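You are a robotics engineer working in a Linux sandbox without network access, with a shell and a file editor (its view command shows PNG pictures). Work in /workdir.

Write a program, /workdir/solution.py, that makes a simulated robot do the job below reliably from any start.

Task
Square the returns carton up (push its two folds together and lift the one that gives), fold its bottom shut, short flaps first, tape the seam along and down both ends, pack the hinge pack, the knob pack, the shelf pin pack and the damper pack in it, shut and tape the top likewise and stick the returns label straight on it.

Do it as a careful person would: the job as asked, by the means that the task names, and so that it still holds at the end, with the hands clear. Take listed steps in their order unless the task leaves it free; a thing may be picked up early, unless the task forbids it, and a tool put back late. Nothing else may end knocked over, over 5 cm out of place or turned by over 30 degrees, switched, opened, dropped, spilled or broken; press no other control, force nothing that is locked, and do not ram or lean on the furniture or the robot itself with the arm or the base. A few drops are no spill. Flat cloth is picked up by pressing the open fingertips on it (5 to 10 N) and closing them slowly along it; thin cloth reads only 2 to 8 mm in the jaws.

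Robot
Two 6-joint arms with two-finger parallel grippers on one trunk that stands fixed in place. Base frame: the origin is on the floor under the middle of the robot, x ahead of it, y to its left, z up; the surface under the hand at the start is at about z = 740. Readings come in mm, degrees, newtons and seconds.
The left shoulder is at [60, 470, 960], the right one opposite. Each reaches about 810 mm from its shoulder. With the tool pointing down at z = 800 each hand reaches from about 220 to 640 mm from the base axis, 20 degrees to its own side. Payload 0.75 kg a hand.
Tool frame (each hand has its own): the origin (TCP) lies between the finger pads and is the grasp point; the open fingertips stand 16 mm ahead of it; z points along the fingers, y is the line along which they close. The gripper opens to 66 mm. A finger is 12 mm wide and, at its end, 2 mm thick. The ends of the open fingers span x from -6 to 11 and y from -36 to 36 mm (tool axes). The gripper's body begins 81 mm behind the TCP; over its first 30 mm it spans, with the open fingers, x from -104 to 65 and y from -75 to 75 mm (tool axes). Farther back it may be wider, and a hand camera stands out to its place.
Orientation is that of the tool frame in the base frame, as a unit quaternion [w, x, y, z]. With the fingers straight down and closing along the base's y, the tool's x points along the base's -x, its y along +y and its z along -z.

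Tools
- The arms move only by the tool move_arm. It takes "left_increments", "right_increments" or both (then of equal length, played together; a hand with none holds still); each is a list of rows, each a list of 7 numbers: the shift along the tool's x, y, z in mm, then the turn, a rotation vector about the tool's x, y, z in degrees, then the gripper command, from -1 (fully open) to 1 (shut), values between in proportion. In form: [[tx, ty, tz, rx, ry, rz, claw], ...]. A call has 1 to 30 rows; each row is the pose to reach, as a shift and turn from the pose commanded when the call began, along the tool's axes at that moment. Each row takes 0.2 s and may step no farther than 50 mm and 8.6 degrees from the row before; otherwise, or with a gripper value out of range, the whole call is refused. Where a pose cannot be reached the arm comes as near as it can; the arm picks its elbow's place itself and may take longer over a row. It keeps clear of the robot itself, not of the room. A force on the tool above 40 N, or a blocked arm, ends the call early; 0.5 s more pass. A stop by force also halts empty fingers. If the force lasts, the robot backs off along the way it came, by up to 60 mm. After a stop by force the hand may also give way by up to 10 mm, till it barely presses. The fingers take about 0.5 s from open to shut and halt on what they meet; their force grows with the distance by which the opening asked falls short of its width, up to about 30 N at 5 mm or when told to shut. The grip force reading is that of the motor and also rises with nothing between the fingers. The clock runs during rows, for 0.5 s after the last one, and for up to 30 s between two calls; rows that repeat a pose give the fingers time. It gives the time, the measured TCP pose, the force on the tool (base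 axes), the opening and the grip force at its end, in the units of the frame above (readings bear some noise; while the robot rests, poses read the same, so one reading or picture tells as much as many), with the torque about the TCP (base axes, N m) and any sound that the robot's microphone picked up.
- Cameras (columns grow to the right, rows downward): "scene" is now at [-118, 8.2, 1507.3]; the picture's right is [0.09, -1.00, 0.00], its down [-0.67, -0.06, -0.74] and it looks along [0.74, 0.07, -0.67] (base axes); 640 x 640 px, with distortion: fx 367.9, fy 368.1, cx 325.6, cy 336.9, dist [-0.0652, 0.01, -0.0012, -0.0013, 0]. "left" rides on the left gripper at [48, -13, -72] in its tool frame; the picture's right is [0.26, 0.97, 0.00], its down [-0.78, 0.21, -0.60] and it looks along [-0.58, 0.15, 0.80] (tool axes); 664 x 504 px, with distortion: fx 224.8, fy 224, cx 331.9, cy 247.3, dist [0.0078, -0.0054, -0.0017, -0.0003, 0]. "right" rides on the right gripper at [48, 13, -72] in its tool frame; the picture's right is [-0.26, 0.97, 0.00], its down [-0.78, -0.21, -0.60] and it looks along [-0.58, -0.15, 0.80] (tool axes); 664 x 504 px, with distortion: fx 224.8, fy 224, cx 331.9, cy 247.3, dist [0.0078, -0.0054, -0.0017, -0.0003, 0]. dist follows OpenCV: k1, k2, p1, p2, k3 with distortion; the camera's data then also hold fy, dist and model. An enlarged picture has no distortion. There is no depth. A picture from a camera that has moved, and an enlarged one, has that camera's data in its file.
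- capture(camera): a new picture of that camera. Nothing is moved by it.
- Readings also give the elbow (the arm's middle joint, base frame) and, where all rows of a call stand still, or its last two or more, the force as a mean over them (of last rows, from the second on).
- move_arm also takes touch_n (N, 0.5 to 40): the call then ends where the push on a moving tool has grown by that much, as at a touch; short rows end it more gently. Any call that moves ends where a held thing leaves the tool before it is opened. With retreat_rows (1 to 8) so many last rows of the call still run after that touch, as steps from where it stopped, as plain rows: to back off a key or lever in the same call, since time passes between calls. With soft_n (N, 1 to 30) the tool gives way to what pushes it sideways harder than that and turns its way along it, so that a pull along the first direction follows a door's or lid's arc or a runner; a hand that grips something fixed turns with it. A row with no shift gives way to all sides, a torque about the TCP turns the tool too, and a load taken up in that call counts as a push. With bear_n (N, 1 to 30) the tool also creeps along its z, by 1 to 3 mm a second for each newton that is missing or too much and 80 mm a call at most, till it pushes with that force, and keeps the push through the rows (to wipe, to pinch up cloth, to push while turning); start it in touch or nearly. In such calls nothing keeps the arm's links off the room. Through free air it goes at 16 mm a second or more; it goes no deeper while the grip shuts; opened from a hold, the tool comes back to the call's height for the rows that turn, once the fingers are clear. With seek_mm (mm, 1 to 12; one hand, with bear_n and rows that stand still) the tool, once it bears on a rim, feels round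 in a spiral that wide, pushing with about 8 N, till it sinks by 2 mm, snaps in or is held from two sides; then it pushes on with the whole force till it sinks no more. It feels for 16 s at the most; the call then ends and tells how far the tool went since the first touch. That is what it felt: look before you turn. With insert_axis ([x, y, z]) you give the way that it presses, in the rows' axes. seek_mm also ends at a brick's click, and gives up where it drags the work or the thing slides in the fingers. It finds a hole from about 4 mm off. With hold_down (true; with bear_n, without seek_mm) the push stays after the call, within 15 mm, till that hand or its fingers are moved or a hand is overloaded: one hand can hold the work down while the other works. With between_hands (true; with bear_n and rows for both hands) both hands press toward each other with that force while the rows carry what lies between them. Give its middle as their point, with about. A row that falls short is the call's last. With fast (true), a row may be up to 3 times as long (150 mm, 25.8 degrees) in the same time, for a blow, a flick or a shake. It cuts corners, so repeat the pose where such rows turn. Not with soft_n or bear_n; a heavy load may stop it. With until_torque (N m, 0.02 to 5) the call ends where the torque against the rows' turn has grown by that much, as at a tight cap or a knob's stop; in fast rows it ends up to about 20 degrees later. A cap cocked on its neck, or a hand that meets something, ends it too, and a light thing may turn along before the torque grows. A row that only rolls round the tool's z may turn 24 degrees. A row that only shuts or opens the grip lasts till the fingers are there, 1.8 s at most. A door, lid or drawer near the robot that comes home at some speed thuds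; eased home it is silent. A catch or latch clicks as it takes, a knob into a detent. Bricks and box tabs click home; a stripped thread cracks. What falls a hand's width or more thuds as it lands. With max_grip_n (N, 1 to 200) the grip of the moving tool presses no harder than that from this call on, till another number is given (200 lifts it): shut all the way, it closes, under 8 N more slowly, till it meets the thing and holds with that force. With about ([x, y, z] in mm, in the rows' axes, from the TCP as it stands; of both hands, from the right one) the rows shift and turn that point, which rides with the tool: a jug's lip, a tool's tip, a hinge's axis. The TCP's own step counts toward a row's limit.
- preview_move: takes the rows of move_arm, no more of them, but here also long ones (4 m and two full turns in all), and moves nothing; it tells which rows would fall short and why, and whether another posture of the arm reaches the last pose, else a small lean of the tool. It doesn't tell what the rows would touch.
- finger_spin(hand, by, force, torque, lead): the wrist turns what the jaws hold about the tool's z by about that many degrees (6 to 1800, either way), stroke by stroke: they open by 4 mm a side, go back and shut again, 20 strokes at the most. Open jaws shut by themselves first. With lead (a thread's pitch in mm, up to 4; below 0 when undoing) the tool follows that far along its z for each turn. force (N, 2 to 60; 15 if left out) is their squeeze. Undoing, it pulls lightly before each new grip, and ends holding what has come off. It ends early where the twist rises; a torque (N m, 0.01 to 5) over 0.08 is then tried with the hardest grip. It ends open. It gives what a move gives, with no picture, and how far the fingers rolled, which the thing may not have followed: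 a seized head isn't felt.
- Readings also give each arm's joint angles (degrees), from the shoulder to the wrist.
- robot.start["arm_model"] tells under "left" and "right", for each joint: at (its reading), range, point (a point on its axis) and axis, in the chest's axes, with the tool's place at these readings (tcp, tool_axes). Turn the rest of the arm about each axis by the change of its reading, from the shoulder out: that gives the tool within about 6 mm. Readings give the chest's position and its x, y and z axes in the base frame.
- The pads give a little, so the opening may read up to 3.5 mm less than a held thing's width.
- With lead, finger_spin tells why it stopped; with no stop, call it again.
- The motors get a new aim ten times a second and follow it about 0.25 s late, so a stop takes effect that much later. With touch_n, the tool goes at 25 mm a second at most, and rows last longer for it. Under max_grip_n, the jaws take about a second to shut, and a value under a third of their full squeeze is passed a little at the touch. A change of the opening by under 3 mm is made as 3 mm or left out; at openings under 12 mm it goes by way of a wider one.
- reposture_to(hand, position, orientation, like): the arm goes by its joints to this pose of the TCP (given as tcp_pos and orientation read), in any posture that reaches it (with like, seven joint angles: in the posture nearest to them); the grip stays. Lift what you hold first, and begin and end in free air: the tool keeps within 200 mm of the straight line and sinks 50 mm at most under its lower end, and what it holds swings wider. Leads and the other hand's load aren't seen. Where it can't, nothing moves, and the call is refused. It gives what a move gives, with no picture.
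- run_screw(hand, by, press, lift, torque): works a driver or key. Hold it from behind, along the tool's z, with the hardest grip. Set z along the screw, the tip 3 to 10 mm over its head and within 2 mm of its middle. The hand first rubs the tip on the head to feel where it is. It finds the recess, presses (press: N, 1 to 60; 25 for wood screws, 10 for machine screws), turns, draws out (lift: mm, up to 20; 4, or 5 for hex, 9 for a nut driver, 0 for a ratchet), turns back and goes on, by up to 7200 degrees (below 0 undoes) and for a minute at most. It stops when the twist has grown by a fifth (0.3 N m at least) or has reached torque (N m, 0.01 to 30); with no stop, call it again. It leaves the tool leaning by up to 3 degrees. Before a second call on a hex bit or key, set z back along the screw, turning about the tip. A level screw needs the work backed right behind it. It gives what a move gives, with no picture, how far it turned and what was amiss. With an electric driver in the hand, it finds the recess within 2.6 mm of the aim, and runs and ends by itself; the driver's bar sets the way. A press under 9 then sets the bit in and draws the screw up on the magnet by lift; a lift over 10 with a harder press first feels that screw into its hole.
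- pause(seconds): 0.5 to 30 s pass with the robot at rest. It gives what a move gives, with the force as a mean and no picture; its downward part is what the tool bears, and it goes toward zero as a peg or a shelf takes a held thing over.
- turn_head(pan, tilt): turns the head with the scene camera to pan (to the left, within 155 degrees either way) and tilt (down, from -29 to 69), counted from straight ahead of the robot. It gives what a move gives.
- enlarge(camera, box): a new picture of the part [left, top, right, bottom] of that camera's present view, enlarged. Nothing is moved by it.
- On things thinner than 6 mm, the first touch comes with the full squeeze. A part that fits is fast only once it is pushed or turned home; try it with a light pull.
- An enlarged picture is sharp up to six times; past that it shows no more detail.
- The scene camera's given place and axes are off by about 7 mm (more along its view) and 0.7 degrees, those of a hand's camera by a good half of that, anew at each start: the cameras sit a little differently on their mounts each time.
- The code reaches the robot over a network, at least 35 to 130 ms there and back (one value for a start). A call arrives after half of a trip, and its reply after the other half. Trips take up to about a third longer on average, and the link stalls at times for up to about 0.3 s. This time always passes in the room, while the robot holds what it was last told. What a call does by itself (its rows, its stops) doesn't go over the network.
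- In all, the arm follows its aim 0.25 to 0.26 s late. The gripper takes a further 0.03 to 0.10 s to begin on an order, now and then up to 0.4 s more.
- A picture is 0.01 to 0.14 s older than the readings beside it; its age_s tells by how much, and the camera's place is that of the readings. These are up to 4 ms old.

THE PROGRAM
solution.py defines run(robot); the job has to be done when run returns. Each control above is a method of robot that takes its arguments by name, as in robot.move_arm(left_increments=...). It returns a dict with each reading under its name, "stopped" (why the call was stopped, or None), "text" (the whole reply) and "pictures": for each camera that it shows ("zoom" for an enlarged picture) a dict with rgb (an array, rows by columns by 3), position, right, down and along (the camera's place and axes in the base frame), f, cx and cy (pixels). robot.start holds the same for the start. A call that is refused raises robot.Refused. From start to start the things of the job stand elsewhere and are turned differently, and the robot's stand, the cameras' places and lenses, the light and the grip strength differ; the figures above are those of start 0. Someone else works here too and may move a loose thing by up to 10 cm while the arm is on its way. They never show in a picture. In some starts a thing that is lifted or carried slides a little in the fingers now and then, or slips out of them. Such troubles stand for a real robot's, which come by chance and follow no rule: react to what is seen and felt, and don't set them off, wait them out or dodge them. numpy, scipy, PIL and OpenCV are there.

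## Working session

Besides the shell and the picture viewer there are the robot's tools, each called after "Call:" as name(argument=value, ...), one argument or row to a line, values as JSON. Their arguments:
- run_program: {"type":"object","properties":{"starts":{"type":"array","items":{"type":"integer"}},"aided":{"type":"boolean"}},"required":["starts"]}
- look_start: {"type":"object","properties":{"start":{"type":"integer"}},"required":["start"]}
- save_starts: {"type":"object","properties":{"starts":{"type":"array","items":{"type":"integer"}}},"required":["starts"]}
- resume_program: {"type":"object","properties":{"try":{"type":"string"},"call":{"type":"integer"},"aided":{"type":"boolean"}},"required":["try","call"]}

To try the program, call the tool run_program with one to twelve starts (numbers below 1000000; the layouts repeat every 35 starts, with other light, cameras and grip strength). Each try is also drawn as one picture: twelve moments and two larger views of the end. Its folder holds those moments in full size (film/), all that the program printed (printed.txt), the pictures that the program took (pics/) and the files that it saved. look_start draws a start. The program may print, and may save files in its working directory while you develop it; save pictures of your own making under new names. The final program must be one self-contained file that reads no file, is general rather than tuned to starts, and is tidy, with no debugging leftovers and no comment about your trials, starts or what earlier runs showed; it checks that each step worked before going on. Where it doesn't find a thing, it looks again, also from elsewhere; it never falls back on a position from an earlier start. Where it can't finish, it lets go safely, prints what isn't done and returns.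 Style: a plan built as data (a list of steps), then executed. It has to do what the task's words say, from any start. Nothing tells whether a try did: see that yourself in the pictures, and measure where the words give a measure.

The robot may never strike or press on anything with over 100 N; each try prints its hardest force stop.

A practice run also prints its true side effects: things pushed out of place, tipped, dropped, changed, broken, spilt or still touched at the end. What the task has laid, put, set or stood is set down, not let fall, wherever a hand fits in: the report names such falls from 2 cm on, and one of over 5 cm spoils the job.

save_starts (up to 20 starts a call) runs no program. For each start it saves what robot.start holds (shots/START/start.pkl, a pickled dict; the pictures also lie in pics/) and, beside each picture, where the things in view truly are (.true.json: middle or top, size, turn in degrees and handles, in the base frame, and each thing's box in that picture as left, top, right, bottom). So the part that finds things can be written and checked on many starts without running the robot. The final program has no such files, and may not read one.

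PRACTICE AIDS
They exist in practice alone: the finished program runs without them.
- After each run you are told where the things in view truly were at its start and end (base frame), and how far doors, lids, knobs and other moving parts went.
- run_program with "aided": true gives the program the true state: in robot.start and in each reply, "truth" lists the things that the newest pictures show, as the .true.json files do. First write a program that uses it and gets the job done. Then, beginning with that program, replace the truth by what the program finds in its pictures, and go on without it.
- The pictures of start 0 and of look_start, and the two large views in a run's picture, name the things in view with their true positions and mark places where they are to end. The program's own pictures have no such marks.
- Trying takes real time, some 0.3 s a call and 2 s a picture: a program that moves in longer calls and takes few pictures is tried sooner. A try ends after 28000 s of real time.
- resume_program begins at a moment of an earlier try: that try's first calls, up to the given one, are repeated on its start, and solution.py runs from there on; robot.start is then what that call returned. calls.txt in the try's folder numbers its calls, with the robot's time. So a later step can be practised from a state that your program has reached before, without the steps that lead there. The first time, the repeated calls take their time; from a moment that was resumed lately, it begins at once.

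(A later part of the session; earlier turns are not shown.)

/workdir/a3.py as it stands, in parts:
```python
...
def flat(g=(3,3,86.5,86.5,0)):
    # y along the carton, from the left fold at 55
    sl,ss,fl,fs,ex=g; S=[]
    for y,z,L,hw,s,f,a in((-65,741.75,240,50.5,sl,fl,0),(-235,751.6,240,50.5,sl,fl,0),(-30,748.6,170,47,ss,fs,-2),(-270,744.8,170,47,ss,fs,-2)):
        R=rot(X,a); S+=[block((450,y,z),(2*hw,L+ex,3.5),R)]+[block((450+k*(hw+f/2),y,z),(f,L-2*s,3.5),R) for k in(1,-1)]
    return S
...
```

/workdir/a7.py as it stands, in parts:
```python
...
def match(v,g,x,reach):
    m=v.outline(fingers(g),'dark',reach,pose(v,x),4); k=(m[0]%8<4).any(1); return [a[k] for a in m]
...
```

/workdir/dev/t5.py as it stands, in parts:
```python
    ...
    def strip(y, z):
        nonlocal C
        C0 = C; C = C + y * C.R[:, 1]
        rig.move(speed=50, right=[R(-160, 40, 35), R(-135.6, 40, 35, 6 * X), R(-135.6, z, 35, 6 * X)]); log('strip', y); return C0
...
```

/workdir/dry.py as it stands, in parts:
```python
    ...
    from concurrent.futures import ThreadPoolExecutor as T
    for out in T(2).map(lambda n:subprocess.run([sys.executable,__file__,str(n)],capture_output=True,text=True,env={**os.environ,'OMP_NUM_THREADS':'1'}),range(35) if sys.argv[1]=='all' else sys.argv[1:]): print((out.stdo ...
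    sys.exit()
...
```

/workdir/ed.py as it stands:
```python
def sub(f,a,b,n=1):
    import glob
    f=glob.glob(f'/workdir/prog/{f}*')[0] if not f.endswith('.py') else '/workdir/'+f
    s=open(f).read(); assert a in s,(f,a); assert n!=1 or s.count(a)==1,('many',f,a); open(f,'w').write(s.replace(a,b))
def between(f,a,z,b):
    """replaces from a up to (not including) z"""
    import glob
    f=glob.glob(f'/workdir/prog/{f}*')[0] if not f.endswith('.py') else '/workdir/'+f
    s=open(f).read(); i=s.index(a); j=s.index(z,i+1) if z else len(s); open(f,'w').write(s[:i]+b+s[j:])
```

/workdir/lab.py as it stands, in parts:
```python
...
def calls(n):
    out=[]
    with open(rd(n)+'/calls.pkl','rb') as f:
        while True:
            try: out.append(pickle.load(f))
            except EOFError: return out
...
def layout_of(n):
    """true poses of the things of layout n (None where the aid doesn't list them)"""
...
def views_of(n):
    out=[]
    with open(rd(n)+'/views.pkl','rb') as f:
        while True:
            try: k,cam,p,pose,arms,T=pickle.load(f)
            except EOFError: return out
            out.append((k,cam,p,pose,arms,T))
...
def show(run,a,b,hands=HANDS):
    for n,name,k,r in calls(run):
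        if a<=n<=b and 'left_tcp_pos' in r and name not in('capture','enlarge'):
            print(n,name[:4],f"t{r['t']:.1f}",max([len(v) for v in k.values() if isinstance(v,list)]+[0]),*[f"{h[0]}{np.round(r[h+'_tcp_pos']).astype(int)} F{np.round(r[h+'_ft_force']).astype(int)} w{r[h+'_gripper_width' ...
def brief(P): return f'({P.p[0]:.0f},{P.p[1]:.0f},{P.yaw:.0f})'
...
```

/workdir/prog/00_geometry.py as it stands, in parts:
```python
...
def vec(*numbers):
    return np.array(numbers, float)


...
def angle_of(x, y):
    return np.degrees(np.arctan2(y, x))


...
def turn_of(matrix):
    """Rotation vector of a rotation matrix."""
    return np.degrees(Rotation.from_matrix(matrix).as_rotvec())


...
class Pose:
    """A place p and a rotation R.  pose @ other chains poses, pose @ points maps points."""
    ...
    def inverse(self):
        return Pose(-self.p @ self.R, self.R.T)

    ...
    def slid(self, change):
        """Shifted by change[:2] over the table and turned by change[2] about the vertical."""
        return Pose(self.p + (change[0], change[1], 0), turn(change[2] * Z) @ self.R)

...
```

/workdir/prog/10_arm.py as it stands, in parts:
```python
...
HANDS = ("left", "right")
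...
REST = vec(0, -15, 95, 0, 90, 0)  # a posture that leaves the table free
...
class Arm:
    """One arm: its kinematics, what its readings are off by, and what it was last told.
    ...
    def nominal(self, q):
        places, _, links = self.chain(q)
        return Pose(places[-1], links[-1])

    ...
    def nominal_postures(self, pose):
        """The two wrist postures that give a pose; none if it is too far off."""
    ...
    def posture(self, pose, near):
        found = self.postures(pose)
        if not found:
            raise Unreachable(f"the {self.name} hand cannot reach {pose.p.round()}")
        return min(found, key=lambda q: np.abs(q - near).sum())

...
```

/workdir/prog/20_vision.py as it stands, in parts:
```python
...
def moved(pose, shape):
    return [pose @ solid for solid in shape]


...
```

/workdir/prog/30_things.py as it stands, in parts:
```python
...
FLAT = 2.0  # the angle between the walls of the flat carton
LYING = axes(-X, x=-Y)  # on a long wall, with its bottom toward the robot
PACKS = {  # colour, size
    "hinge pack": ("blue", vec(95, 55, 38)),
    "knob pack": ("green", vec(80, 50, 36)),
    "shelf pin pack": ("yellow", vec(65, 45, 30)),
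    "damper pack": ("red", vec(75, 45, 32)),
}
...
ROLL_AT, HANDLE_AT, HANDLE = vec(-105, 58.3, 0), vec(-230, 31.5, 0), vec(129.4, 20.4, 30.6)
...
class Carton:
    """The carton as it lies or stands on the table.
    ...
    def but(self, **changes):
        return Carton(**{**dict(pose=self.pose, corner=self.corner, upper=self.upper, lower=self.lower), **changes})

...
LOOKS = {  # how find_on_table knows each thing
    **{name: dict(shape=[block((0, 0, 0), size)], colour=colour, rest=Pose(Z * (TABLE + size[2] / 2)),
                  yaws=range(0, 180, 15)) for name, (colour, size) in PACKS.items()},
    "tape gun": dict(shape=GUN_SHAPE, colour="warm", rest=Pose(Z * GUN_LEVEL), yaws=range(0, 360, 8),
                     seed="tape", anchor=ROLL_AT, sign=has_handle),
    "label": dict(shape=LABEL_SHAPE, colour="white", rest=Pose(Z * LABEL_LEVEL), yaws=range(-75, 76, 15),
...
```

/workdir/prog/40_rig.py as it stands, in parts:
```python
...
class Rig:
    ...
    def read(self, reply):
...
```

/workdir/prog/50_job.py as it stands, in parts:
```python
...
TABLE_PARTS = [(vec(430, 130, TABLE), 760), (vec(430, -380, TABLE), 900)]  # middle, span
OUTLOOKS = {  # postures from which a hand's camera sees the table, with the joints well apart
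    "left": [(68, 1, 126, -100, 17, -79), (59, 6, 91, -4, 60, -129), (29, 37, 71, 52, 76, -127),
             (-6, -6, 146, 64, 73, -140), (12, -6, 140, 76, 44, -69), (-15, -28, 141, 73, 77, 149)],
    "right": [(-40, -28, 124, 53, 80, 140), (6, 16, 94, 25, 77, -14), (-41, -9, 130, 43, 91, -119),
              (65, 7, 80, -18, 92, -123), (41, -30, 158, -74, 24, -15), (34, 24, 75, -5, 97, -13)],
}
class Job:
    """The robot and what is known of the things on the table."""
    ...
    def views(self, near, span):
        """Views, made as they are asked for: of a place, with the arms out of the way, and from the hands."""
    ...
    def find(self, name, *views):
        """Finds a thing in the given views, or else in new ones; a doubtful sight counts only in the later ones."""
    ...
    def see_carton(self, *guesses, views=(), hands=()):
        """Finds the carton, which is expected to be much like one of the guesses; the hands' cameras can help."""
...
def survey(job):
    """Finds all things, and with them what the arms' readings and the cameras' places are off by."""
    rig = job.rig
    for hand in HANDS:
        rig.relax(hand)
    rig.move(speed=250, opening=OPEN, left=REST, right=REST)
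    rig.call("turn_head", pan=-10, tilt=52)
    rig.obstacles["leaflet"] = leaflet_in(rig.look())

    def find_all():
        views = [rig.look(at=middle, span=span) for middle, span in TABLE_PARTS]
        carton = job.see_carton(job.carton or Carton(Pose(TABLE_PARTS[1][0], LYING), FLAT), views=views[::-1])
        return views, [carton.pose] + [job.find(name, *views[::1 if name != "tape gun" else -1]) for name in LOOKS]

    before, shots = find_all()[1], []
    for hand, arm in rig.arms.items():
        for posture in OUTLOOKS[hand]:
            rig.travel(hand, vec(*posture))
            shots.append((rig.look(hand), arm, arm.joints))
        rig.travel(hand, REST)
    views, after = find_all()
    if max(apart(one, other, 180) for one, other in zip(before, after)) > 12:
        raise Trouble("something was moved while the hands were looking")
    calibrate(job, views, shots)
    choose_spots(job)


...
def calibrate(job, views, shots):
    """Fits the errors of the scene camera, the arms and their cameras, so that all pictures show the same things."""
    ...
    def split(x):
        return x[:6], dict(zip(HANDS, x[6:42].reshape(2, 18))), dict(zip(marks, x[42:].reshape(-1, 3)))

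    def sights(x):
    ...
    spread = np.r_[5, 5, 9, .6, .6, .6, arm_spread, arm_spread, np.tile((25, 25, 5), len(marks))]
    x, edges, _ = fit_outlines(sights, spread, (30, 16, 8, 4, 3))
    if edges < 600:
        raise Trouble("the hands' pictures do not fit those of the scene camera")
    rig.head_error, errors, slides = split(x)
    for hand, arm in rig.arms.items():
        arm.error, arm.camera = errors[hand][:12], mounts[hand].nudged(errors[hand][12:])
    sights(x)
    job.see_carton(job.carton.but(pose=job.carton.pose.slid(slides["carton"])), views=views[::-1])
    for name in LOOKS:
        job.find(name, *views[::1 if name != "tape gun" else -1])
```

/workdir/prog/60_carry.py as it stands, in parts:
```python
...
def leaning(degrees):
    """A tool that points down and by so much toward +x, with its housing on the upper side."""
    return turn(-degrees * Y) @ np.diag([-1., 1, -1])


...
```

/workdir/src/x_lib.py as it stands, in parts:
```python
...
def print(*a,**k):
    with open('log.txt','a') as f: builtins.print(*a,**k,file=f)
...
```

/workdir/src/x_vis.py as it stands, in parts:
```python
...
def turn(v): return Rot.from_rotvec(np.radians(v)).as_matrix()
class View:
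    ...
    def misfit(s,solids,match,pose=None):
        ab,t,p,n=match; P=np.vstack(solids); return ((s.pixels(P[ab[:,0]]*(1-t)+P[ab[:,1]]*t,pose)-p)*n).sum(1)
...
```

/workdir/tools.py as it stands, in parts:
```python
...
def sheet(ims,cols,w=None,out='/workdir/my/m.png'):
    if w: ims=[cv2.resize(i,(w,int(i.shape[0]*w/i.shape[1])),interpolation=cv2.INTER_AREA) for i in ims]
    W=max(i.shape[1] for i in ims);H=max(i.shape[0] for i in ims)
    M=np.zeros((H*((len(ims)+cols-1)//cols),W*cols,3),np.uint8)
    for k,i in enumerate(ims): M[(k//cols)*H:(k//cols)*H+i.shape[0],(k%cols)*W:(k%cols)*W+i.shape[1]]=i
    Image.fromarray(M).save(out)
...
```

```bash
cd /workdir && grep -n "DRAG\|feel\|PRINT\|!!" runs/082_start250/log.txt | cut -c1-150 | awk 'NR<10 || NR>30' | head -40; grep "damper" runs/082_start250/log.txt | awk '{print $4}' | uniq | tr '\n' ' '; sed -n '/^-11/,$p' runs/082_start271/log.txt | cut -c1-150; python3 - <<'E'
exec(open('lab.py').read())
C=calls((82,271)); n=C[-1][0]
show((82,271),n-12,n)
E
```

```text
29:  DRAG ('right', array([603., -22., 775.]), array([409., 119., 775.]), [0.59, 0.49, -0.64])
30:  #69 feel right 8.9
36:  DRAG ('right', array([603., -22., 775.]), array([409., 119., 775.]), [0.59, 0.49, -0.64])
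37:  #77 feel right 8.5
43:  DRAG ('right', array([603., -22., 775.]), array([409., 119., 775.]), [0.59, 0.49, -0.64])
44:  #85 feel right 9.2
50:  DRAG ('right', array([603., -22., 775.]), array([409., 119., 775.]), [0.59, 0.49, -0.64])
51:  #93 feel right 9.2
57:  DRAG ('right', array([603., -22., 775.]), array([409., 119., 775.]), [0.59, 0.49, -0.64])
135:  #191 feel right 8.6
147:  DRAG ('right', array([ 597., -110.,  773.]), array([437.,  68., 773.]), [0.41, 0.28, -0.87])
148:  #212 feel right 7.9
(600,-19,91) (600,-20,91) (600,-19,91) (600,-19,90) (612,-25,90) (600,-19,91) (611,-25,90) (600,-19,90) (611,-25,90) (600,-19,91) (612,-25,90) (600,-19,91) (612,-25,90) (600,-19,90) (611,-25,90) (600,-19,90) (611,-24,90) (601,-19,90) (612,-24,90) (601,-19,90) (614,-25,90) (601,-19,90) (613,-25,89) (601,-19,90) (613,-24,90) (601,-19,90) (613,-24,90) (601,-19,90) (612,-24,90) (601,-19,90) (613,-24,90) (601,-19,90) (405,122,91) (402,124,92) (401,125,91) (459,307,-91) (460,305,-90) -11 see that there is still room #240 t520
  #244 hinge pack (446,307,-45) err(4.9,-0.4,0.0)
  #244 knob pack (256,243,5) err(2.4,-2.1,0.6)
  #244 shelf pin pack (508,216,-90) err(6.0,-0.5,-0.0)
  #244 damper pack (368,249,9) err(4.3,-0.6,0.3)
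-12 slide the carton to where it can be turned over #244 t532
  #245 carton (403,-137,-34) c88 [90,90,89,90] err(7.0,-3.1,-0.0) c88 [90,90,90,90]
  #255 carton (356,-194,-87) c91 [89,90,89,90] err(7.2,-2.9,0.3) c88 [90,90,90,90]
-13 turn it upright #255 t552
  #256 carton (356,-196,-87) c89 [89,90,89,90] err(7.4,-5.3,0.3) c88 [90,90,90,90]
  #270 carton (400,-33,-89) c92 [-5,-0,1,-0] err(4.4,-2.0,0.3) c92 [0,0,0,0]
END #270 t584
258 move t557.9 11 l[331 -19 861] F[-2  4  3] w0.0 g25.7 r[ 266 -354  916] F[ 2 -1 -3] w65.8 g0.0  
259 move t562.2 18 l[331 -19 861] F[-3  3  2] w0.0 g25.9 r[ 318 -364  954] F[-3  1  0] w65.8 g0.1  
260 move t566.3 18 l[331 -19 861] F[-3  4  3] w0.0 g25.6 r[ 361 -371  856] F[-4  0  2] w65.8 g0.0  
262 move t569.0 10 l[333 -58 859] F[-5 17  4] w0.0 g25.9 r[ 360 -334  858] F[  5 -14  -4] w65.8 g0.1  
263 move t574.0 22 l[351 -59 867] F[ 4  5 -5] w0.0 g26.1 r[ 380 -333  864] F[ -1 -12  -2] w65.8 g0.1  
264 move t579.0 22 l[364 102 834] F[ 4  8 -6] w0.0 g26.0 r[ 389 -171  831] F[ -4 -15   4] w66.0 g0.5  
265 move t580.4 4 l[362 105 817] F[-4 15  4] w0.0 g25.8 r[ 389 -169  822] F[ -3 -14  10] w65.8 g0.2  
266 move t581.9 5 l[364 105 818] F[-2  2  3] w0.0 g25.9 r[ 388 -169  816] F[-3 -2  5] w65.8 g0.1  
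267 move t583.5 5 l[361 157 820] F[ 3 -2 -5] w0.0 g26.0 r[ 392 -222  817] F[ 4  1 -6] w65.8 g0.1  
```

```bash
cd /workdir && sed -n 1,35p runs/082_start250/log.txt | cut -c1-150; sed -n 1,12p runs/082_start271/log.txt | cut -c1-150; grep -h "cal \|feel" runs/0[678]*/log.txt | awk '/cal/{printf "\n%s", $0} /feel/{printf " %s%s", substr($3,1,1), $4}' | cut -c1-130 | tail -50
```

```text
-0 look the table over #0 t0
  #40 carton (469,-339,-62) c5 [0,-1,-0,0] err(11.0,-5.8,-0.5) c2 [0,0,0,0]
  #40 hinge pack (413,-65,75) err(11.9,-4.3,0.5)
  #40 knob pack (396,104,51) err(11.2,-2.5,-0.3)
  #40 shelf pin pack (595,-108,87) err(15.6,-4.7,0.7)
  #40 damper pack (600,-19,91) err(15.1,-3.4,0.6)
  #40 tape gun (641,-768,10) err(18.7,-17.8,-0.1)?
  #40 label (682,-131,6) err(16.6,-5.3,0.2)
  cal 11s head [-7.7 -1.2  9.4  0.2  0.1 -0.3] 
   left [-0.8  0.5 -0.3  3.  -2.2 -0.7 -0.6  2.3 -1.6 -0.6 -0.2  0.4] [ 46.6 -11.9 -72.2] 
   right [-0.6 -0.2  0.2  2.4 -2.3  0.3 -1.5 -5.3 -1.9 -0.3 -1.2 -0.3] [ 49.6  14.8 -75.3]
-1 make room for the carton #40 t86
  #41 hinge pack (413,-65,74) err(12.0,-4.2,0.4)
  #41 knob pack (396,104,51) err(11.2,-2.5,0.0)
  #41 shelf pin pack (595,-108,87) err(15.5,-4.7,0.9)
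  #41 damper pack (600,-20,91) err(15.0,-3.5,0.8)
  #43 knob pack (395,106,51) err(10.3,-0.7,-0.0)
  #51 knob pack (294,308,-90) err(9.5,-0.4,0.1)
  #53 hinge pack (413,-65,74) err(11.9,-4.1,0.3)
  #53 knob pack (294,306,-89) err(8.9,-2.2,0.8)
  #53 shelf pin pack (595,-108,87) err(15.6,-4.7,0.9)
  #53 damper pack (600,-19,91) err(15.0,-3.4,0.7)
  #55 hinge pack (411,-64,74) err(9.9,-2.9,0.2)
  #64 hinge pack (371,300,-85) err(10.4,-5.7,3.9)
  #66 hinge pack (370,304,-89) err(9.3,-2.3,0.2)
  #66 knob pack (294,306,-89) err(9.4,-2.3,1.1)
  #66 shelf pin pack (595,-108,87) err(15.6,-4.7,0.7)
  #66 damper pack (600,-19,90) err(15.0,-3.4,0.4)
  DRAG ('right', array([603., -22., 775.]), array([409., 119., 775.]), [0.59, 0.49, -0.64])
  #69 feel right 8.9
  #72 damper pack (612,-25,90) err(27.2,-8.6,-0.5)
  #74 hinge pack (370,304,-89) err(9.3,-2.2,0.4)
  #74 knob pack (294,306,-89) err(9.4,-2.3,0.9)
  #74 shelf pin pack (595,-108,86) err(15.7,-4.6,0.4)
  #74 damper pack (600,-19,91) err(15.0,-3.3,0.5)
-0 look the table over #0 t0
  #40 carton (410,-233,-78) c4 [2,-1,1,-0] err(3.2,-2.4,-0.4) c2 [0,0,0,0]
  #40 hinge pack (263,83,19) err(3.3,-2.6,0.5)
  #40 knob pack (256,243,5) err(2.4,-2.1,0.6)
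  #40 shelf pin pack (385,35,120) err(5.0,-2.1,0.6)
  #40 damper pack (368,249,9) err(4.0,-0.8,0.2)
  #40 tape gun (531,-659,10) err(9.0,-8.1,0.1)
  #40 label (564,16,14) err(7.6,-1.9,0.3)
  cal 11s head [-5.9  0.9  6.6  0.3  0.  -0.4] 
   left [-0.6 -0.3 -0.4  1.5  1.1  1.3  0.5 -0.6 -3.2 -0.4  0.1  0.3] [ 50.4 -13.  -75. ] 
   right [-0.2 -0.2 -0.1  0.9 -0.8  1.6 -1.5 -1.8  1.5 -0.3 -0.5 -0.1] [ 46.6  13.8 -75.4]
-1 make room for the carton #40 t84
  cal 11s head [11.2 -2.2 -8.6 -0.3 -0.3  0.5]  r1.1 l2.7 r0.1
  cal 12s head [11.5 -9.8 -3.  -0.2  0.1  0.7]  r-0.6 l3.9 r-2.0
  cal 12s head [ 14.2 -13.6 -15.4  -0.8  -0.6   0.1]  l3.1 r-2.7 l3.0 r-3.5
  cal 13s head [ 4.5 -7.1 -9.8 -0.6  0.1  0.2]  l2.3 r-3.5 l2.8 r-4.3
  cal 11s head [ 4.  -0.9 -8.5 -0.3 -0.2  0.3]  l0.8 l1.0 l0.9 l1.3 l1.4 l0.9 r3.1 l3.9 r2.3 l4.1 r-1.4
  cal 11s head [  6.2 -10.1  -8.1  -0.3  -0.4   0.6]  l3.4 r-0.9
  cal 11s head [ 5.4  3.6  6.2  0.4 -0.1 -0.5]  l4.1 r-2.6
  cal 12s head [ 3.3 -9.2  1.7  0.1 -1.  -0.3]  l-0.2 l4.0 r0.0 l3.2 r-1.3
  cal 12s head [  9.3 -17.2  -4.8  -0.7  -0.9  -0.3]  l3.7 r-0.2 l3.0 r-1.2 r-2.5
  cal 11s head [ 3.2 -3.4  3.1  0.1  0.6  0.3]  r1.1 l4.1 r-0.3
  cal 11s head [ 8.7 -4.7 -3.5 -0.2 -0.1  0.2]  r1.7 l4.8 r-1.7
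  cal 11s head [ 3.5  3.5 -9.7 -0.  -0.2  0.6]  r0.9 l3.4 r-1.8
  cal 20s head [ 7.4  2.3  3.6  0.2  0.1 -0.1]  r1.6 r1.8 r1.5 r1.4 r1.6 r1.4 r1.5 r1.6 r1.8 r1.4 r1.6 r1.5 r1.7 r1.8 r1.8 r1.4 r1
  cal 19s head [ 9.6  2.6 -4.1 -0.2 -1.4 -0.2]  l-1.6 l4.1 r1.0 l3.3 r-0.4
  cal 20s head [ 10.1 -14.4 -13.8  -0.8  -0.5   0.3]  l3.8 r-2.3 l3.6 r-2.5
  cal 21s head [  5.9  -8.6 -13.1  -0.8  -0.    1.3]  l2.8 r0.5
  cal 22s head [ 3.1 -2.1  2.9  0.2 -0.1  0. ]  r1.7 r1.2 l4.1 r-1.0
  cal 20s head [ 18.1  -5.4 -13.7  -0.1  -1.4  -0.3]  l2.6 r-2.0 l2.6 r-2.1
  cal 23s head [  5.3 -13.6 -16.5  -0.8  -0.5   0.5]  l2.8 r-1.1
  cal 22s head [ 2.5  1.1 -7.  -0.1 -1.  -0.5]  l-0.2 l5.4 r-1.9 l1.8
  cal 22s head [ 1.6  6.1 10.1  0.2  0.  -0.1]  l2.0 r3.3 l5.0 r-4.0
  cal 21s head [ 4.8 -5.9 -0.1  0.  -0.3  0.2]  r0.9 l3.7 r-0.3
  cal 21s head [  8.2 -10.7  -5.   -0.6   0.1   0.3]  l3.1 r-0.5 l3.0 r-1.1
  cal 20s head [  5.7 -16.4   7.3   0.2  -0.    0.4]  r-1.4 l2.5 r-3.9 r1.4 l4.3 r-1.0 r-0.7 r-6.8 r-6.4 r-6.4 r-6.3 l3.9 r-2.6
  cal 22s head [1.9 1.  2.3 0.1 0.6 0.3]  r1.4 l4.2 r-1.4
  cal 21s head [  5.3  -8.  -11.9  -0.6  -0.3   0.6]  r1.4 l3.6 r0.7 l2.7 r0.1
  cal 22s head [ 5.7 -6.  -4.9  0.1 -1.4 -0.1]  l3.6 r-1.0 l2.6 r-1.6
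  cal 22s head [-5.6 -8.3  3.3 -0.2 -0.2 -0.5]  r6.0
  cal 21s head [13.4 15.5 13.6  0.6 -0.8  0.3]  l1.8 r3.3 l4.4 r3.0 l4.2 r-1.4 l4.3 l4.2 l4.5 l4.0 l4.2 l4.1 l4.2
  cal 21s head [ 3.   4.  -0.9  0.2 -0.7  0.5]  l4.6 r2.1 l3.8 r0.3
  cal 21s head [ 7.2  9.4 -6.8 -0.1 -0.5 -0.9]  r4.8 l3.8 r-2.0
  cal 22s head [-3.8 -2.1  3.5 -0.   0.2  0.5]  l3.1 r5.6 l5.4 r6.7 l5.4 r-0.5
  cal 21s head [ 4.  -3.   2.  -0.   0.4  1.5]  r4.1 l5.7 r3.9 l5.1 r-0.4
  cal 22s head [  0.  -10.2  -6.   -0.4  -0.6   0.4]  l2.7 r-1.2
  cal 21s head [ 13.1  -8.3 -14.3  -0.8  -0.5   0.2]  l3.8 r-0.5
  cal 21s head [ 4.1  3.8 -3.1 -0.1 -0.6  0.3]  l5.2 r4.9 l4.8 r-0.0 r0.5 l4.3 r-0.3 r2.3 l3.9 r0.1 r7.3 r7.4 r5.9 r5.9 l5.7 r4.5
  cal 13s head [-8.6 -2.5  7.5  0.1  0.3 -0.3]  r7.0 r5.9 r5.9 l4.6 r4.4 l3.7 r-4.2
  cal 12s head [  3.8   2.4 -10.1  -0.3  -0.5   0.3]  l3.8 r0.1 l2.8 r-1.2
  cal 13s head [ 4.  -6.2 -6.5  0.  -0.6  0.4]  l2.8 r-0.5 l3.2 r-2.0
  cal 13s head [  7.3  -3.7 -11.6  -0.4  -0.6   0. ]  r-1.0 l3.1 r-1.8 l2.8 r-2.2
  cal 12s head [ 2.2 -5.4  0.2 -0.3  0.2  0.5]  r2.7 l4.3 r-2.3
  cal 13s head [ 6.6  2.2 -5.2 -0.2  0.2  0.6]  r4.5 l3.4 r-3.2
  cal 12s head [ 10.7  -9.9 -13.3   0.5  -0.5   0.8]  l4.1 r0.9 l3.8 r-0.1
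  cal 12s head [ 0.2 -3.3 -6.5 -0.4  0.2  0.4]  l4.2 r1.4 l3.3 r-0.4 l1.5
  cal 13s head [ 8.7 -7.  -4.6 -0.1 -0.7  0. ]  l0.1 r1.1 l4.0 r1.1 l3.0 r-0.3
  cal 12s head [10.3  4.7  6.3  0.3 -0.1 -0.7]  l4.1 r-0.9
  cal 13s head [ 6.6 -2.1 -2.5 -0.2 -0.  -0.4]  l0.5 l4.3 r1.0 l4.0 r0.1
  cal 12s head [ 5.4 -1.4 14.3  0.3  0.2  0.3]  r3.5 l5.4 r-4.7
  cal 11s head [-7.7 -1.2  9.4  0.2  0.1 -0.3]  r8.9 r8.5 r9.2 r9.2 r9.2 r9.2 r8.5 r9.3 r9.0 r9.2 r8.8 r9.3 r9.2 r8.9 r8.6 r7.9
  cal 11s head [-5.9  0.9  6.6  0.3  0.  -0.4]  l6.0 r6.3 l5.3 r0.1
```

```bash
cd /workdir && mkdir -p cal && cat runs/081_start250/pics/012_left.json | head -c 700; echo; cat > calget.py <<'E'
"""calget.py RUN...: keeps the survey's pictures of each try in cal/START.pkl"""
exec(open('/workdir/lab.py').read())
import glob
M={}
for k,cam,p,pose,arms,T in views_of((82,250))[:16] if not os.path.exists('cal/mounts.pk') else []:
    if cam!='scene': M[cam]=Arm(cam).nominal(arms[cam][0]).inverse@View({**p,'rgb':cv2.imdecode(p['rgb'],1)}).told
if M: pickle.dump(M,open('cal/mounts.pk','wb'))
M=pickle.load(open('cal/mounts.pk','rb'))
for run in sys.argv[1:]:
  for d in sorted(glob.glob(f'runs/{int(run):03d}_*')):
    n=int(d.split('start')[1]); out=[]; cnt={'left':0,'right':0}
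    for f in sorted(glob.glob(d+'/pics/*.png'))[3:60]:
        cam=f.split('_')[-1][:-4]; p=json.load(open(f[:-4]+'.json')); p['rgb']=cv2.imencode('.png',cv2.imread(f)[...,::-1])[1]; q=None
        if cam in HANDS:
            if cnt[cam]==6: break
            told=View({**p,'rgb':cv2.imdecode(p['rgb'],1)}).told; o=vec(*OUTLOOKS[cam][cnt[cam]]); cnt[cam]+=1
            q=min(Arm(cam).nominal_postures(told@M[cam].inverse),key=lambda q:abs(q-o).max()); assert abs(q-o).max()<4,(f,q,o)
        out.append((cam,p,q))
        if cnt['right']==6 and [o[0] for o in out[-2:]]==['zoom','zoom']: break
    pickle.dump(out,open(f'cal/{n}.pkl','wb')); print(n,''.join(o[0][0] for o in out),end='; ')
E
python3 calget.py 80 81 71 2>&1 | tail -5; du -sh cal; python3 - <<'E'
exec(open('/workdir/lab.py').read())
print({k:brief(v) for k,v in layout_of(250).items() if v})
for r in ((80,215),(80,228)):
  for k,cam,p,pose,arms,T in views_of(r)[3:16:6]:
    if cam!='scene': P=Arm(cam).nominal(arms[cam][0]).inverse@View({**p,'rgb':cv2.imdecode(p['rgb'],1)}).told; print(cam,P.p,turn_of(P.R),p['f'])
E
```

```text
{"position": [267.0, 90.1, 1051.6], "right": [-0.7146, -0.6965, 0.0643], "down": [-0.6684, 0.6528, -0.3566], "along": [0.2063, -0.2978, -0.9321], "f": 224.8, "cx": 331.9, "cy": 247.3, "fy": 224.0, "dist": [0.0078, -0.0054, -0.0017, -0.0003, 0], "model": "radial", "age_s": 0.021}
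215 szzllllllrrrrrrzz; 219 szzllllllrrrrrrzz; 223 szzllllllrrrrrrzz; 225 szzllllllrrrrrrzz; 226 szzllllllrrrrrrzz; 227 szzllllllrrrrrrzz; 228 szzllllllrrrrrrzz; 230 szzllllllrrrrrrzz; 231 szzllllllrrrrrrzz; 234 szzllllllrrrrrrzz; 235 szzllllllrrrrrrzz; 237 szzllllllrrrrrrzz; 245 szzllllllrrrrrrzz; 246 szzllllllrrrrrrzz; 248 szzllllllrrrrrrzz; 250 szzllllllrrrrrrzz; 253 szzllllllrrrrrrzz; 255 szzllllllrrrrrrzz; 256 szzllllllrrrrrrzz; 257 szzllllllrrrrrrzz; 259 szzllllllrrrrrrzz; 263 szzllllllrrrrrrzz; 267 szzllllllrrrrrrzz; 271 szzllllllrrrrrrzz; 175 ; 176 ; 178 ; 180 ; 183 ; 184 ; 185 ; 186 ; 187 ; 189 ; 197 ; 201 ; 185M	cal
{'carton': '(458,-334,-61)', 'hinge pack': '(401,-61,-106)', 'knob pack': '(385,107,51)', 'shelf pin pack': '(579,-103,-94)', 'damper pack': '(585,-16,-90)', 'label': '(665,-126,6)', 'tape gun': '(622,-751,10)'}
left [ 49.4 -13.  -72.3] [-31.2 -24.   72.5] 224.8
right [ 48.2  13.  -72.5] [-25.6 -33.3 100.9] 224.8
left [ 49.4 -12.5 -72.4] [-31.2 -23.9  72.5] 224.8
right [ 48.4  12.9 -72.4] [-25.7 -33.3 100.8] 224.8
```

```bash
cd /workdir && find cal -name '*.pkl' -size -10k -delete && cat > caltest.py <<'E'
"""caltest.py [START...]: the calibration on kept pictures against the true layout; V=file of overrides"""
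import os,sys,glob,subprocess
if len(sys.argv)!=2:
    from concurrent.futures import ThreadPoolExecutor as T
    import numpy as np
    rows=[]
    for out in T(2).map(lambda n:subprocess.run([sys.executable,__file__,str(n)],capture_output=True,text=True,env={**os.environ,'OMP_NUM_THREADS':'1'}),sys.argv[1:] or sorted(f[13:-4] for f in glob.glob('/workdir/cal/*.pkl'))):
        os.environ.get('Q') and not out.stderr or print((out.stdout+out.stderr[-600:]).strip())
        if out.stdout: rows.append([float(x) for x in out.stdout.split('|')[0].split()[1:]])
    print('mean',np.mean(rows,0).round(1),'\nsd  ',np.std(rows,0).round(1),'\nmax ',np.abs(rows).max(0)); sys.exit()
exec(open('/workdir/lab.py').read())
N=int(sys.argv[1]); L=layout_of(N); D=pickle.load(open(f'/workdir/cal/{N}.pkl','rb'))
if os.environ.get('V'): exec(open(os.environ['V']).read())
def V(k,b=None): return View({**D[k][1],'rgb':cv2.imdecode(D[k][1]['rgb'],1)},b)
class R: start={}
job=Job(R); rig=job.rig; bal=V(0).balance; views=[V(15,bal),V(16,bal)]
shots=[(V(k),rig.arms[D[k][0]],D[k][2]) for k in range(3,15)]
job.see_carton(Carton(Pose(TABLE_PARTS[1][0], LYING), FLAT), views=views[::-1]); job.see_carton(views=views[::-1])
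for name in LOOKS: job.find(name, *views[::1 if name != "tape gun" else -1])
INFO=''; calibrate(job,views,shots)
names=[n for n in [*PACKS,'tape gun','carton'] if L[n]]
at=lambda n,P:(P@(ROLL_AT if n=='tape gun' else 0*X))[:2]
A=np.array([at(n,L[n]) for n in names]); B=np.array([at(n,job.carton.pose if n=='carton' else job.places[n]) for n in names])
a,b=(A-A.mean(0))@(1,1j),(B-B.mean(0))@(1,1j); s=(b*a.conj()).sum()/(abs(a)**2).sum()
c=(B.mean(0)@(1,1j)+s*((420-50j)-A.mean(0)@(1,1j)))-(420-50j)
zs=[]
for arm in rig.arms.values():
    P=Pose((430,-50,770),turn(angle_of(370,-50-arm.shoulder[1])*Z)@leaning(20)); q=arm.posture(P,REST); zs.append((arm.nominal(q).p-P.p)[2])
print(N,f'{100*(abs(s)-1):5.1f} {np.degrees(np.angle(s)):5.1f} {c.real:5.1f} {c.imag:5.1f} {zs[0]:5.1f} {zs[1]:5.1f} |',rig.head_error[:3],INFO)
E
time python3 caltest.py
```

```text
215   1.4   0.3  10.8  -3.0  -4.4  -6.9 | [-8.9 -1.8  7. ]
219   0.1  -0.0   1.6  -0.6  -1.4   0.1 | [  4.9   2.9 -10.2]
223  -0.2  -0.0  -2.9   0.9   4.2  -1.2 | [ 4.6 -6.2 -6.7]
225   0.1   0.4  -1.0   3.9   1.1  -2.9 | [  7.6  -3.9 -11.3]
226   0.6  -0.5  -1.6  -2.1  -4.9   0.2 | [ 2.  -5.7 -0.4]
227   0.8  -0.8   5.4  -5.8  -4.4  -2.4 | [ 5.7  2.3 -5.7]
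228   0.1  -0.1   0.7  -1.5  -2.7  -0.2 | [ 10.7  -9.6 -13. ]
230   0.1  -0.5   3.7  -2.5  -0.8  -0.7 | [ 0.4 -3.4 -6.6]
231   0.1  -0.2   0.3   0.5  -1.3  -2.8 | [ 8.3 -6.7 -4.6]
234   0.6  -0.0   2.7   1.5   2.6  -3.3 | [10.9  4.3  6.4]
235   0.3  -0.0   4.0   2.7  -1.0  -5.0 | [ 7.8 -2.  -2.9]
237   0.3  -0.4   1.9  -3.4  -4.3  -0.9 | [ 5.1 -0.8 14.1]
245  -0.3  -0.4  -5.1   0.5   3.0   2.5 | [ 6.   0.  -4.8]
246   0.6  -0.4   4.8  -3.2  -6.3  -1.0 | [7.8 5.6 4.4]
248   0.0   0.3  -0.4   5.6  -0.5  -1.7 | [  5.7 -11.5  -2.2]
250   1.9   0.3  12.3  -3.7  -4.6  -7.5 | [-7.5 -2.   9.1]
253   0.3   0.2  -1.2   5.4   4.6  -2.7 | [ 8.3 -3.4  2. ]
255   0.6   0.3   2.5   3.1   0.5  -6.3 | [8.3 6.3 0.9]
256  -1.1  -0.6  -1.7  -0.0  -1.6   1.2 | [13.1 -9.  -1.2]
257  -0.1  -0.5  -3.3   0.0  -0.1   3.0 | [ 9.2 -4.8 -8.3]
259  -0.0  -0.2   0.2   1.0   2.1  -2.8 | [  3.9 -10.4  -8.1]
263   0.6  -0.2   3.8  -4.8  -3.8  -0.6 | [ 0.1 -4.6 -0.5]
267   0.6  -0.1   5.2  -0.0   1.6   0.5 | [ 3.7 -0.3 -9.3]
271   0.3   0.2   4.6  -2.2  -4.7  -6.1 | [-5.4  1.6  7.3]
mean [ 0.3 -0.1  2.  -0.3 -1.1 -2. ] 
sd   [0.6 0.3 4.  3.  3.1 2.8] 
max  [ 1.9  0.8 12.3  5.8  6.3  7.5]
real	3m11.617s
user	6m10.987s
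sys	0m3.991s
```

```bash
cd /workdir && cat > dev/v_draw.py <<'E'
_fo=fit_outlines
def fit_outlines(sights,spread,*a,**k):
    x,e,d=_fo(sights,spread,*a,**k)
    if len(x)>40:
        ims={}; rows={}
        for v,shape,col in sights(x):
            im=ims.setdefault(id(v),v.rgb.copy()); m=v.match(shape,col,6); g=v.misfit(shape,m)
            for p,e_ in zip(m[2],g): cv2.circle(im,tuple(np.round(p).astype(int)),2,(0,255,0) if abs(e_)<.7 else (255,0,0) if e_>0 else (0,80,255),-1)
            rows.setdefault(id(v),[]).append(f'{col[:3]} {len(g):3d} {np.median(g) if len(g) else 0:4.1f}')
        for r in rows.values(): print(*r,sep=' | ')
        print('doubt',d[:42].round(2).tolist()); print(x[:42].round(1).tolist())
        sheet([i[:504] for i in ims.values()],4,400)
    return x,e,d
E
V=dev/v_draw.py python3 caltest.py 250
```

```text
blu  44  0.2 | gre  40  0.6 | yel  18 -0.2 | red  28  0.2 | war   0  0.0 | car  56  0.1
blu  38  0.2 | gre   9  0.4 | yel  15 -0.0 | red  24  0.3 | war  54 -0.0 | car 147 -0.1
blu  36  0.3 | gre  21  0.3 | yel  16 -0.0 | red  25  0.4 | war  30 -0.8 | car  99  0.5 | dar  68  0.4
blu  34  0.3 | gre  41  0.2 | yel   0  0.0 | red   0  0.0 | war  40 -0.8 | car  92  0.5 | dar  58 -0.2
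blu  34 -0.5 | gre   0  0.0 | yel  21 -1.1 | red   0  0.0 | war  21  1.3 | car  77  1.2 | dar  52  0.0
blu  19  1.0 | gre  28  0.6 | yel   9  1.1 | red  17  1.1 | war  10 -2.1 | car  38  1.1 | dar  60  0.2
blu  28  0.7 | gre  40  0.6 | yel   8  0.4 | red  12  0.4 | war  18  0.5 | car  48  1.6 | dar  78  0.1
blu  21  0.6 | gre  27  0.7 | yel  11  0.4 | red  21  0.4 | war  12  0.3 | car  48  0.6 | dar  56  0.4
blu  10  0.3 | gre  10  0.2 | yel  11  0.4 | red   7  0.5 | war   0  0.0 | car 108  0.1 | dar  69 -0.1
blu  34  0.3 | gre  34  0.9 | yel   7  1.6 | red   0  0.0 | war   0  0.0 | car 124  0.2 | dar  67  0.4
blu  18  0.4 | gre  13  0.6 | yel  11  1.2 | red   6  0.4 | war   0  0.0 | car 113  0.2 | dar  70  0.1
blu  37  0.5 | gre  29  1.5 | yel   0  0.0 | red   0  0.0 | war   0  0.0 | car 127 -0.0 | dar  50 -0.3
blu  22  0.5 | gre  14  0.5 | yel  15  1.1 | red  10  0.8 | war   0  0.0 | car  88  0.2 | dar  70  0.2
blu   0  0.0 | gre   1  0.4 | yel  20  0.2 | red  26  0.1 | war   0  0.0 | car 163 -0.2 | dar  71  0.2
doubt [2.4, 2.28, 1.59, 0.11, 0.15, 0.17, 0.36, 0.08, 0.06, 0.02, 0.02, 0.08, 2.63, 1.96, 0.66, 0.05, 0.09, 0.34, 0.1, 0.06, 0.12, 0.02, 0.04, 0.04, 0.36, 0.08, 0.04, 0.01, 0.02, 0.08, 2.59, 1.96, 0.51, 0.05, 0.07, 0.34, 0.1, 0.06, 0.14, 0.02, 0.04, 0.04]
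[-7.5, -2.0, 9.1, 0.2, 0.0, -0.3, -0.9, 0.5, -0.4, 3.0, -2.2, -0.7, -0.5, 2.4, -1.2, -0.6, -0.2, 0.4, 0.5, 2.2, 1.8, 0.3, 0.3, -0.1, -0.7, -0.2, 0.3, 2.4, -2.3, 0.3, -1.8, -5.4, -1.8, -0.2, -1.2, -0.3, 1.2, 0.5, -3.2, 0.1, 0.3, 0.1]
250   1.9   0.3  12.3  -3.7  -4.6  -7.5 | [-7.5 -2.   9.1] 
```

View /workdir/my/m.png

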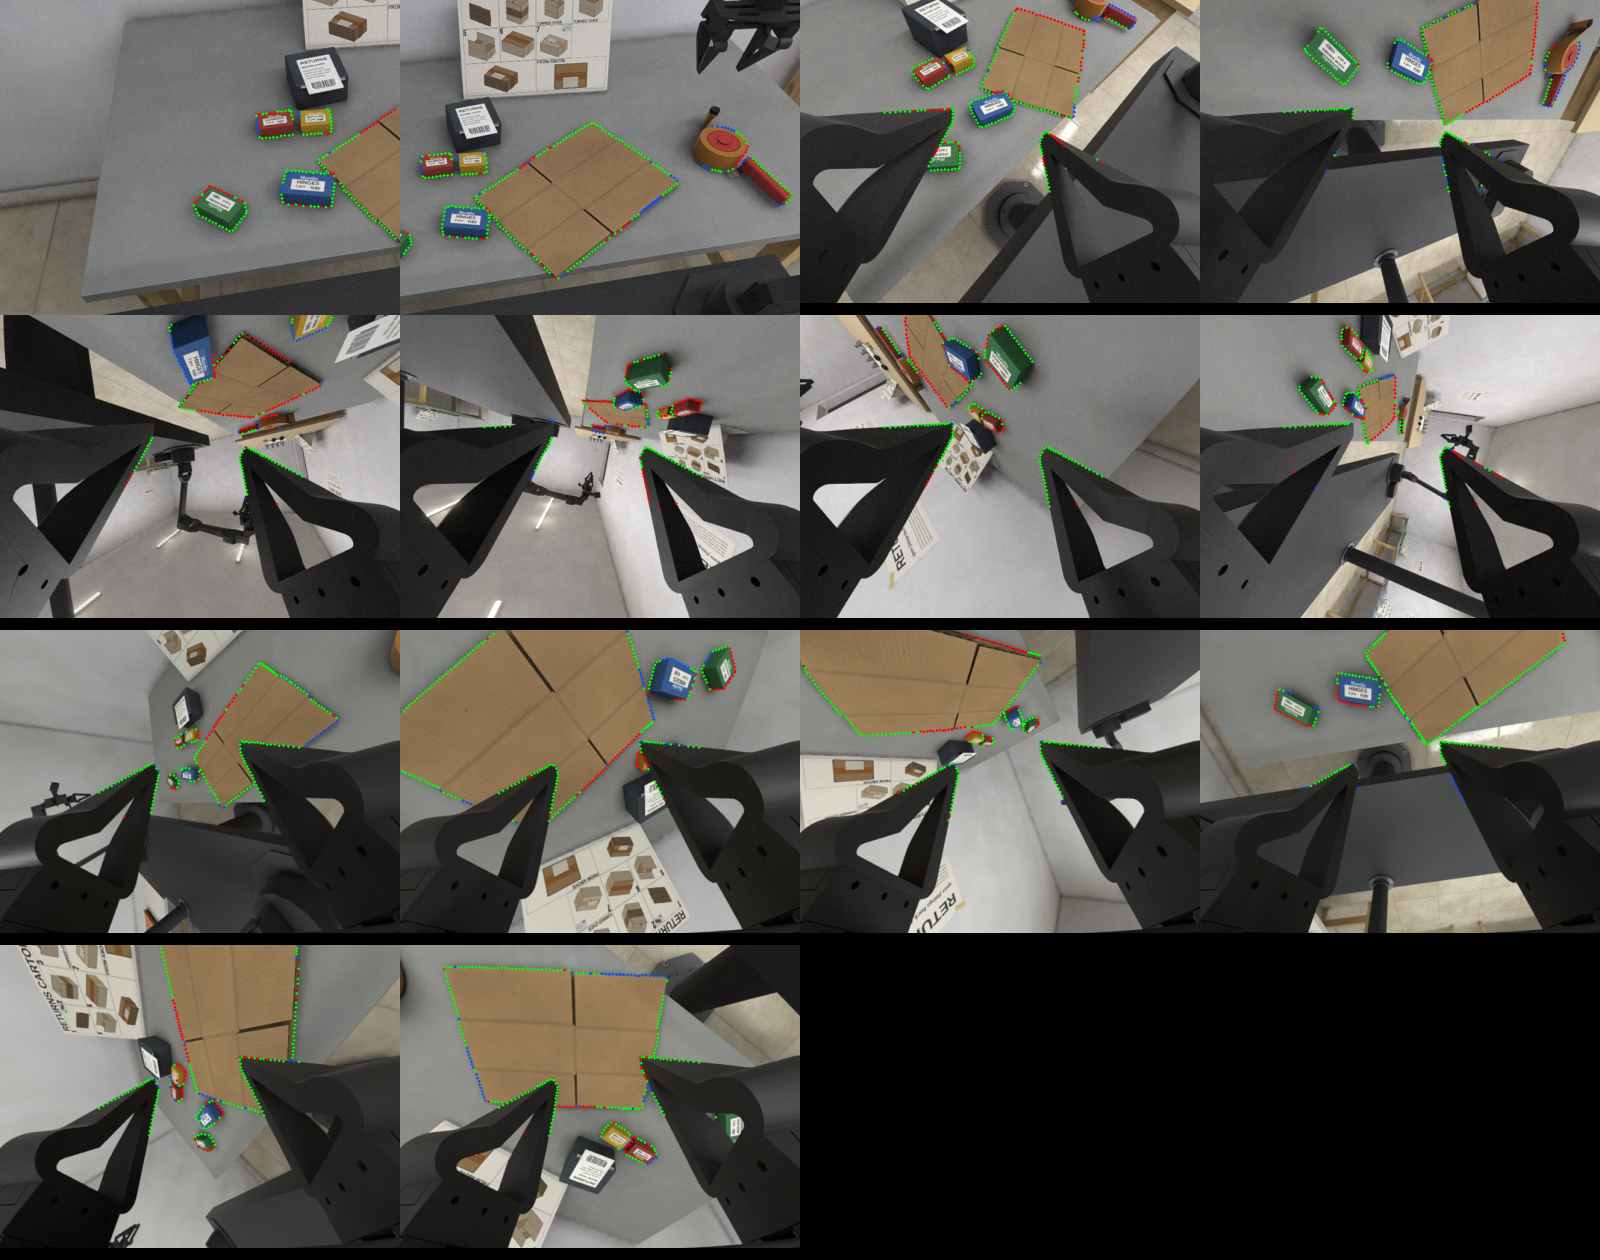

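```bash
cd /workdir && python3 - <<'E'
from ed import *
sub('50','''    rig = job.rig
    marks = {name: (job.places[name], LOOKS[name]["shape"], LOOKS[name]["colour"]) for name in [*PACKS, "tape gun"]}
    marks["carton"] = job.carton.pose, moved(job.carton.pose.inverse, job.carton.shape), "card"
''','''    rig, flat = job.rig, Carton(job.carton.pose, FLAT)
    marks = {name: (job.places[name], LOOKS[name]["shape"], LOOKS[name]["colour"]) for name in [*PACKS, "tape gun"]}
    marks["carton"] = flat.pose, moved(flat.pose.inverse, flat.shape), "card"
''')
sub('50','''job.see_carton(job.carton.but(pose=job.carton.pose.slid(slides["carton"])), views=views[::-1])''','''job.see_carton(flat.but(pose=flat.pose.slid(slides["carton"])), views=views[::-1])''')
E
python3 caltest.py
```

```text
215   0.2  -0.1   7.9  -0.8  -3.4  -5.5 | [-4.2 -5.4  7.8]
219   0.1  -0.0   1.8  -0.9  -1.4  -0.0 | [  4.6   4.3 -10.5]
223   0.1   0.0   1.4   0.3   3.4  -1.8 | [ 0.7  1.6 -8.2]
225   0.4   0.4   0.7   2.7   0.2  -4.0 | [  4.3  -0.7 -13. ]
226   0.5  -0.5  -2.2  -1.5  -4.0   1.3 | [ 4.9 -4.8  1.6]
227   0.1  -1.0   3.6  -4.0  -3.6  -1.1 | [10.4 -2.  -3.4]
228   0.2  -0.1   1.0  -1.7  -2.8  -0.1 | [ 10.9  -9.  -13.5]
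230   0.1  -0.5   3.1  -2.5  -0.7  -0.6 | [ 0.4 -4.6 -6.5]
231   0.2  -0.2   1.9   0.8  -1.6  -2.9 | [ 8.6 -1.4 -4.6]
234   0.4  -0.1   0.1   1.7   3.4  -2.9 | [11.5 -0.1  8.2]
235   0.4   0.0   4.8   2.4  -1.3  -5.5 | [ 7.2 -1.3 -3.2]
237   0.1  -0.4  -0.6  -2.1  -3.0  -0.2 | [ 7.3 -7.8 16.8]
245   0.2  -0.3  -0.3  -0.6   1.9   2.3 | [ 4.1 11.9 -6.3]
246   0.4  -0.5   2.0  -2.9  -5.5  -0.6 | [ 8.  -0.9  4.7]
248   0.3   0.4   1.9   4.7  -1.4  -3.9 | [ 3.9 -8.4 -4.3]
250   0.2  -0.2   8.5  -0.8  -3.3  -5.9 | [-0.5 -5.9 10.6]
253   0.3   0.2  -2.2   5.7   5.3  -2.2 | [ 9.5 -2.8  2. ]
255   0.4   0.2   0.8   4.2   1.5  -5.0 | [11.1  3.2  2.7]
256   0.1  -0.2   0.5  -2.6  -2.6   0.3 | [ 6.1 -8.2 -3.2]
257   0.3  -0.4  -1.2  -0.7  -0.9   2.4 | [  9.1  -0.8 -10.6]
259   0.2  -0.2   2.3   0.9   1.5  -2.9 | [ 3.8 -4.  -8.9]
263   0.4  -0.2   2.4  -3.7  -3.1   0.1 | [ 3.6 -4.6  2.1]
267   0.5  -0.1   4.1  -0.0   2.0   0.7 | [ 3.9 -2.6 -8.7]
271   0.2   0.2   1.6  -0.5  -3.0  -3.9 | [-1.6 -3.   8.9]
mean [ 0.3 -0.2  1.8 -0.1 -0.9 -1.7] 
sd   [0.1 0.3 2.6 2.5 2.7 2.4] 
max  [0.5 1.  8.5 5.7 5.5 5.9]
```

```bash
cd /workdir && grep -A2 "cal " runs/080_start215/log.txt | cut -c1-120; sed -n 252,272p runs/081_start271/calls.txt | tr '\n' ';'; cat > solution.py <<'E'
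def run(robot):
    r = robot.start
    for h in ("left", "right"):
        print(h, r[h + "_tcp_pos"], r[h + "_ft_force"], r[h + "_joint angles"])
    r = robot.enlarge(camera="scene", box=[200, 200, 500, 500])
    for t in r["truth"]:
        if t["name"] in ("returns carton", "returns carton left wall", "returns carton right wall"):
            print(t["name"], t["centre"], t["yaw"], t["tilt"])
E
```

```text
  cal 13s head [-8.6 -2.5  7.5  0.1  0.3 -0.3] 
   left [-0.9  0.6 -0.4  3.  -2.2 -0.7 -1.   1.9 -0.4 -0.6 -0.1  0.4] [ 48.1 -10.6 -70.7] 
   right [-0.7 -0.1  0.1  2.4 -2.3  0.  -1.3 -5.  -1.7 -0.2 -1.  -0.3] [ 47.1  13.  -70. ]
252 547.4 s move_arm;253 549.1 s move_arm;254 549.2 s enlarge;255 549.4 s capture;256 549.4 s capture;257 549.8 s enlarge;258 551.6 s move_arm;259 554.4 s move_arm;260 558.8 s move_arm;261 562.9 s move_arm;262 562.9 s enlarge;263 565.5 s move_arm;264 570.5 s move_arm;265 575.5 s move_arm;266 576.8 s move_arm;267 578.4 s move_arm;268 579.9 s move_arm;269 580.0 s enlarge;270 585.9 s move_arm;271 591.3 s move_arm;272 591.4 s enlarge;
```

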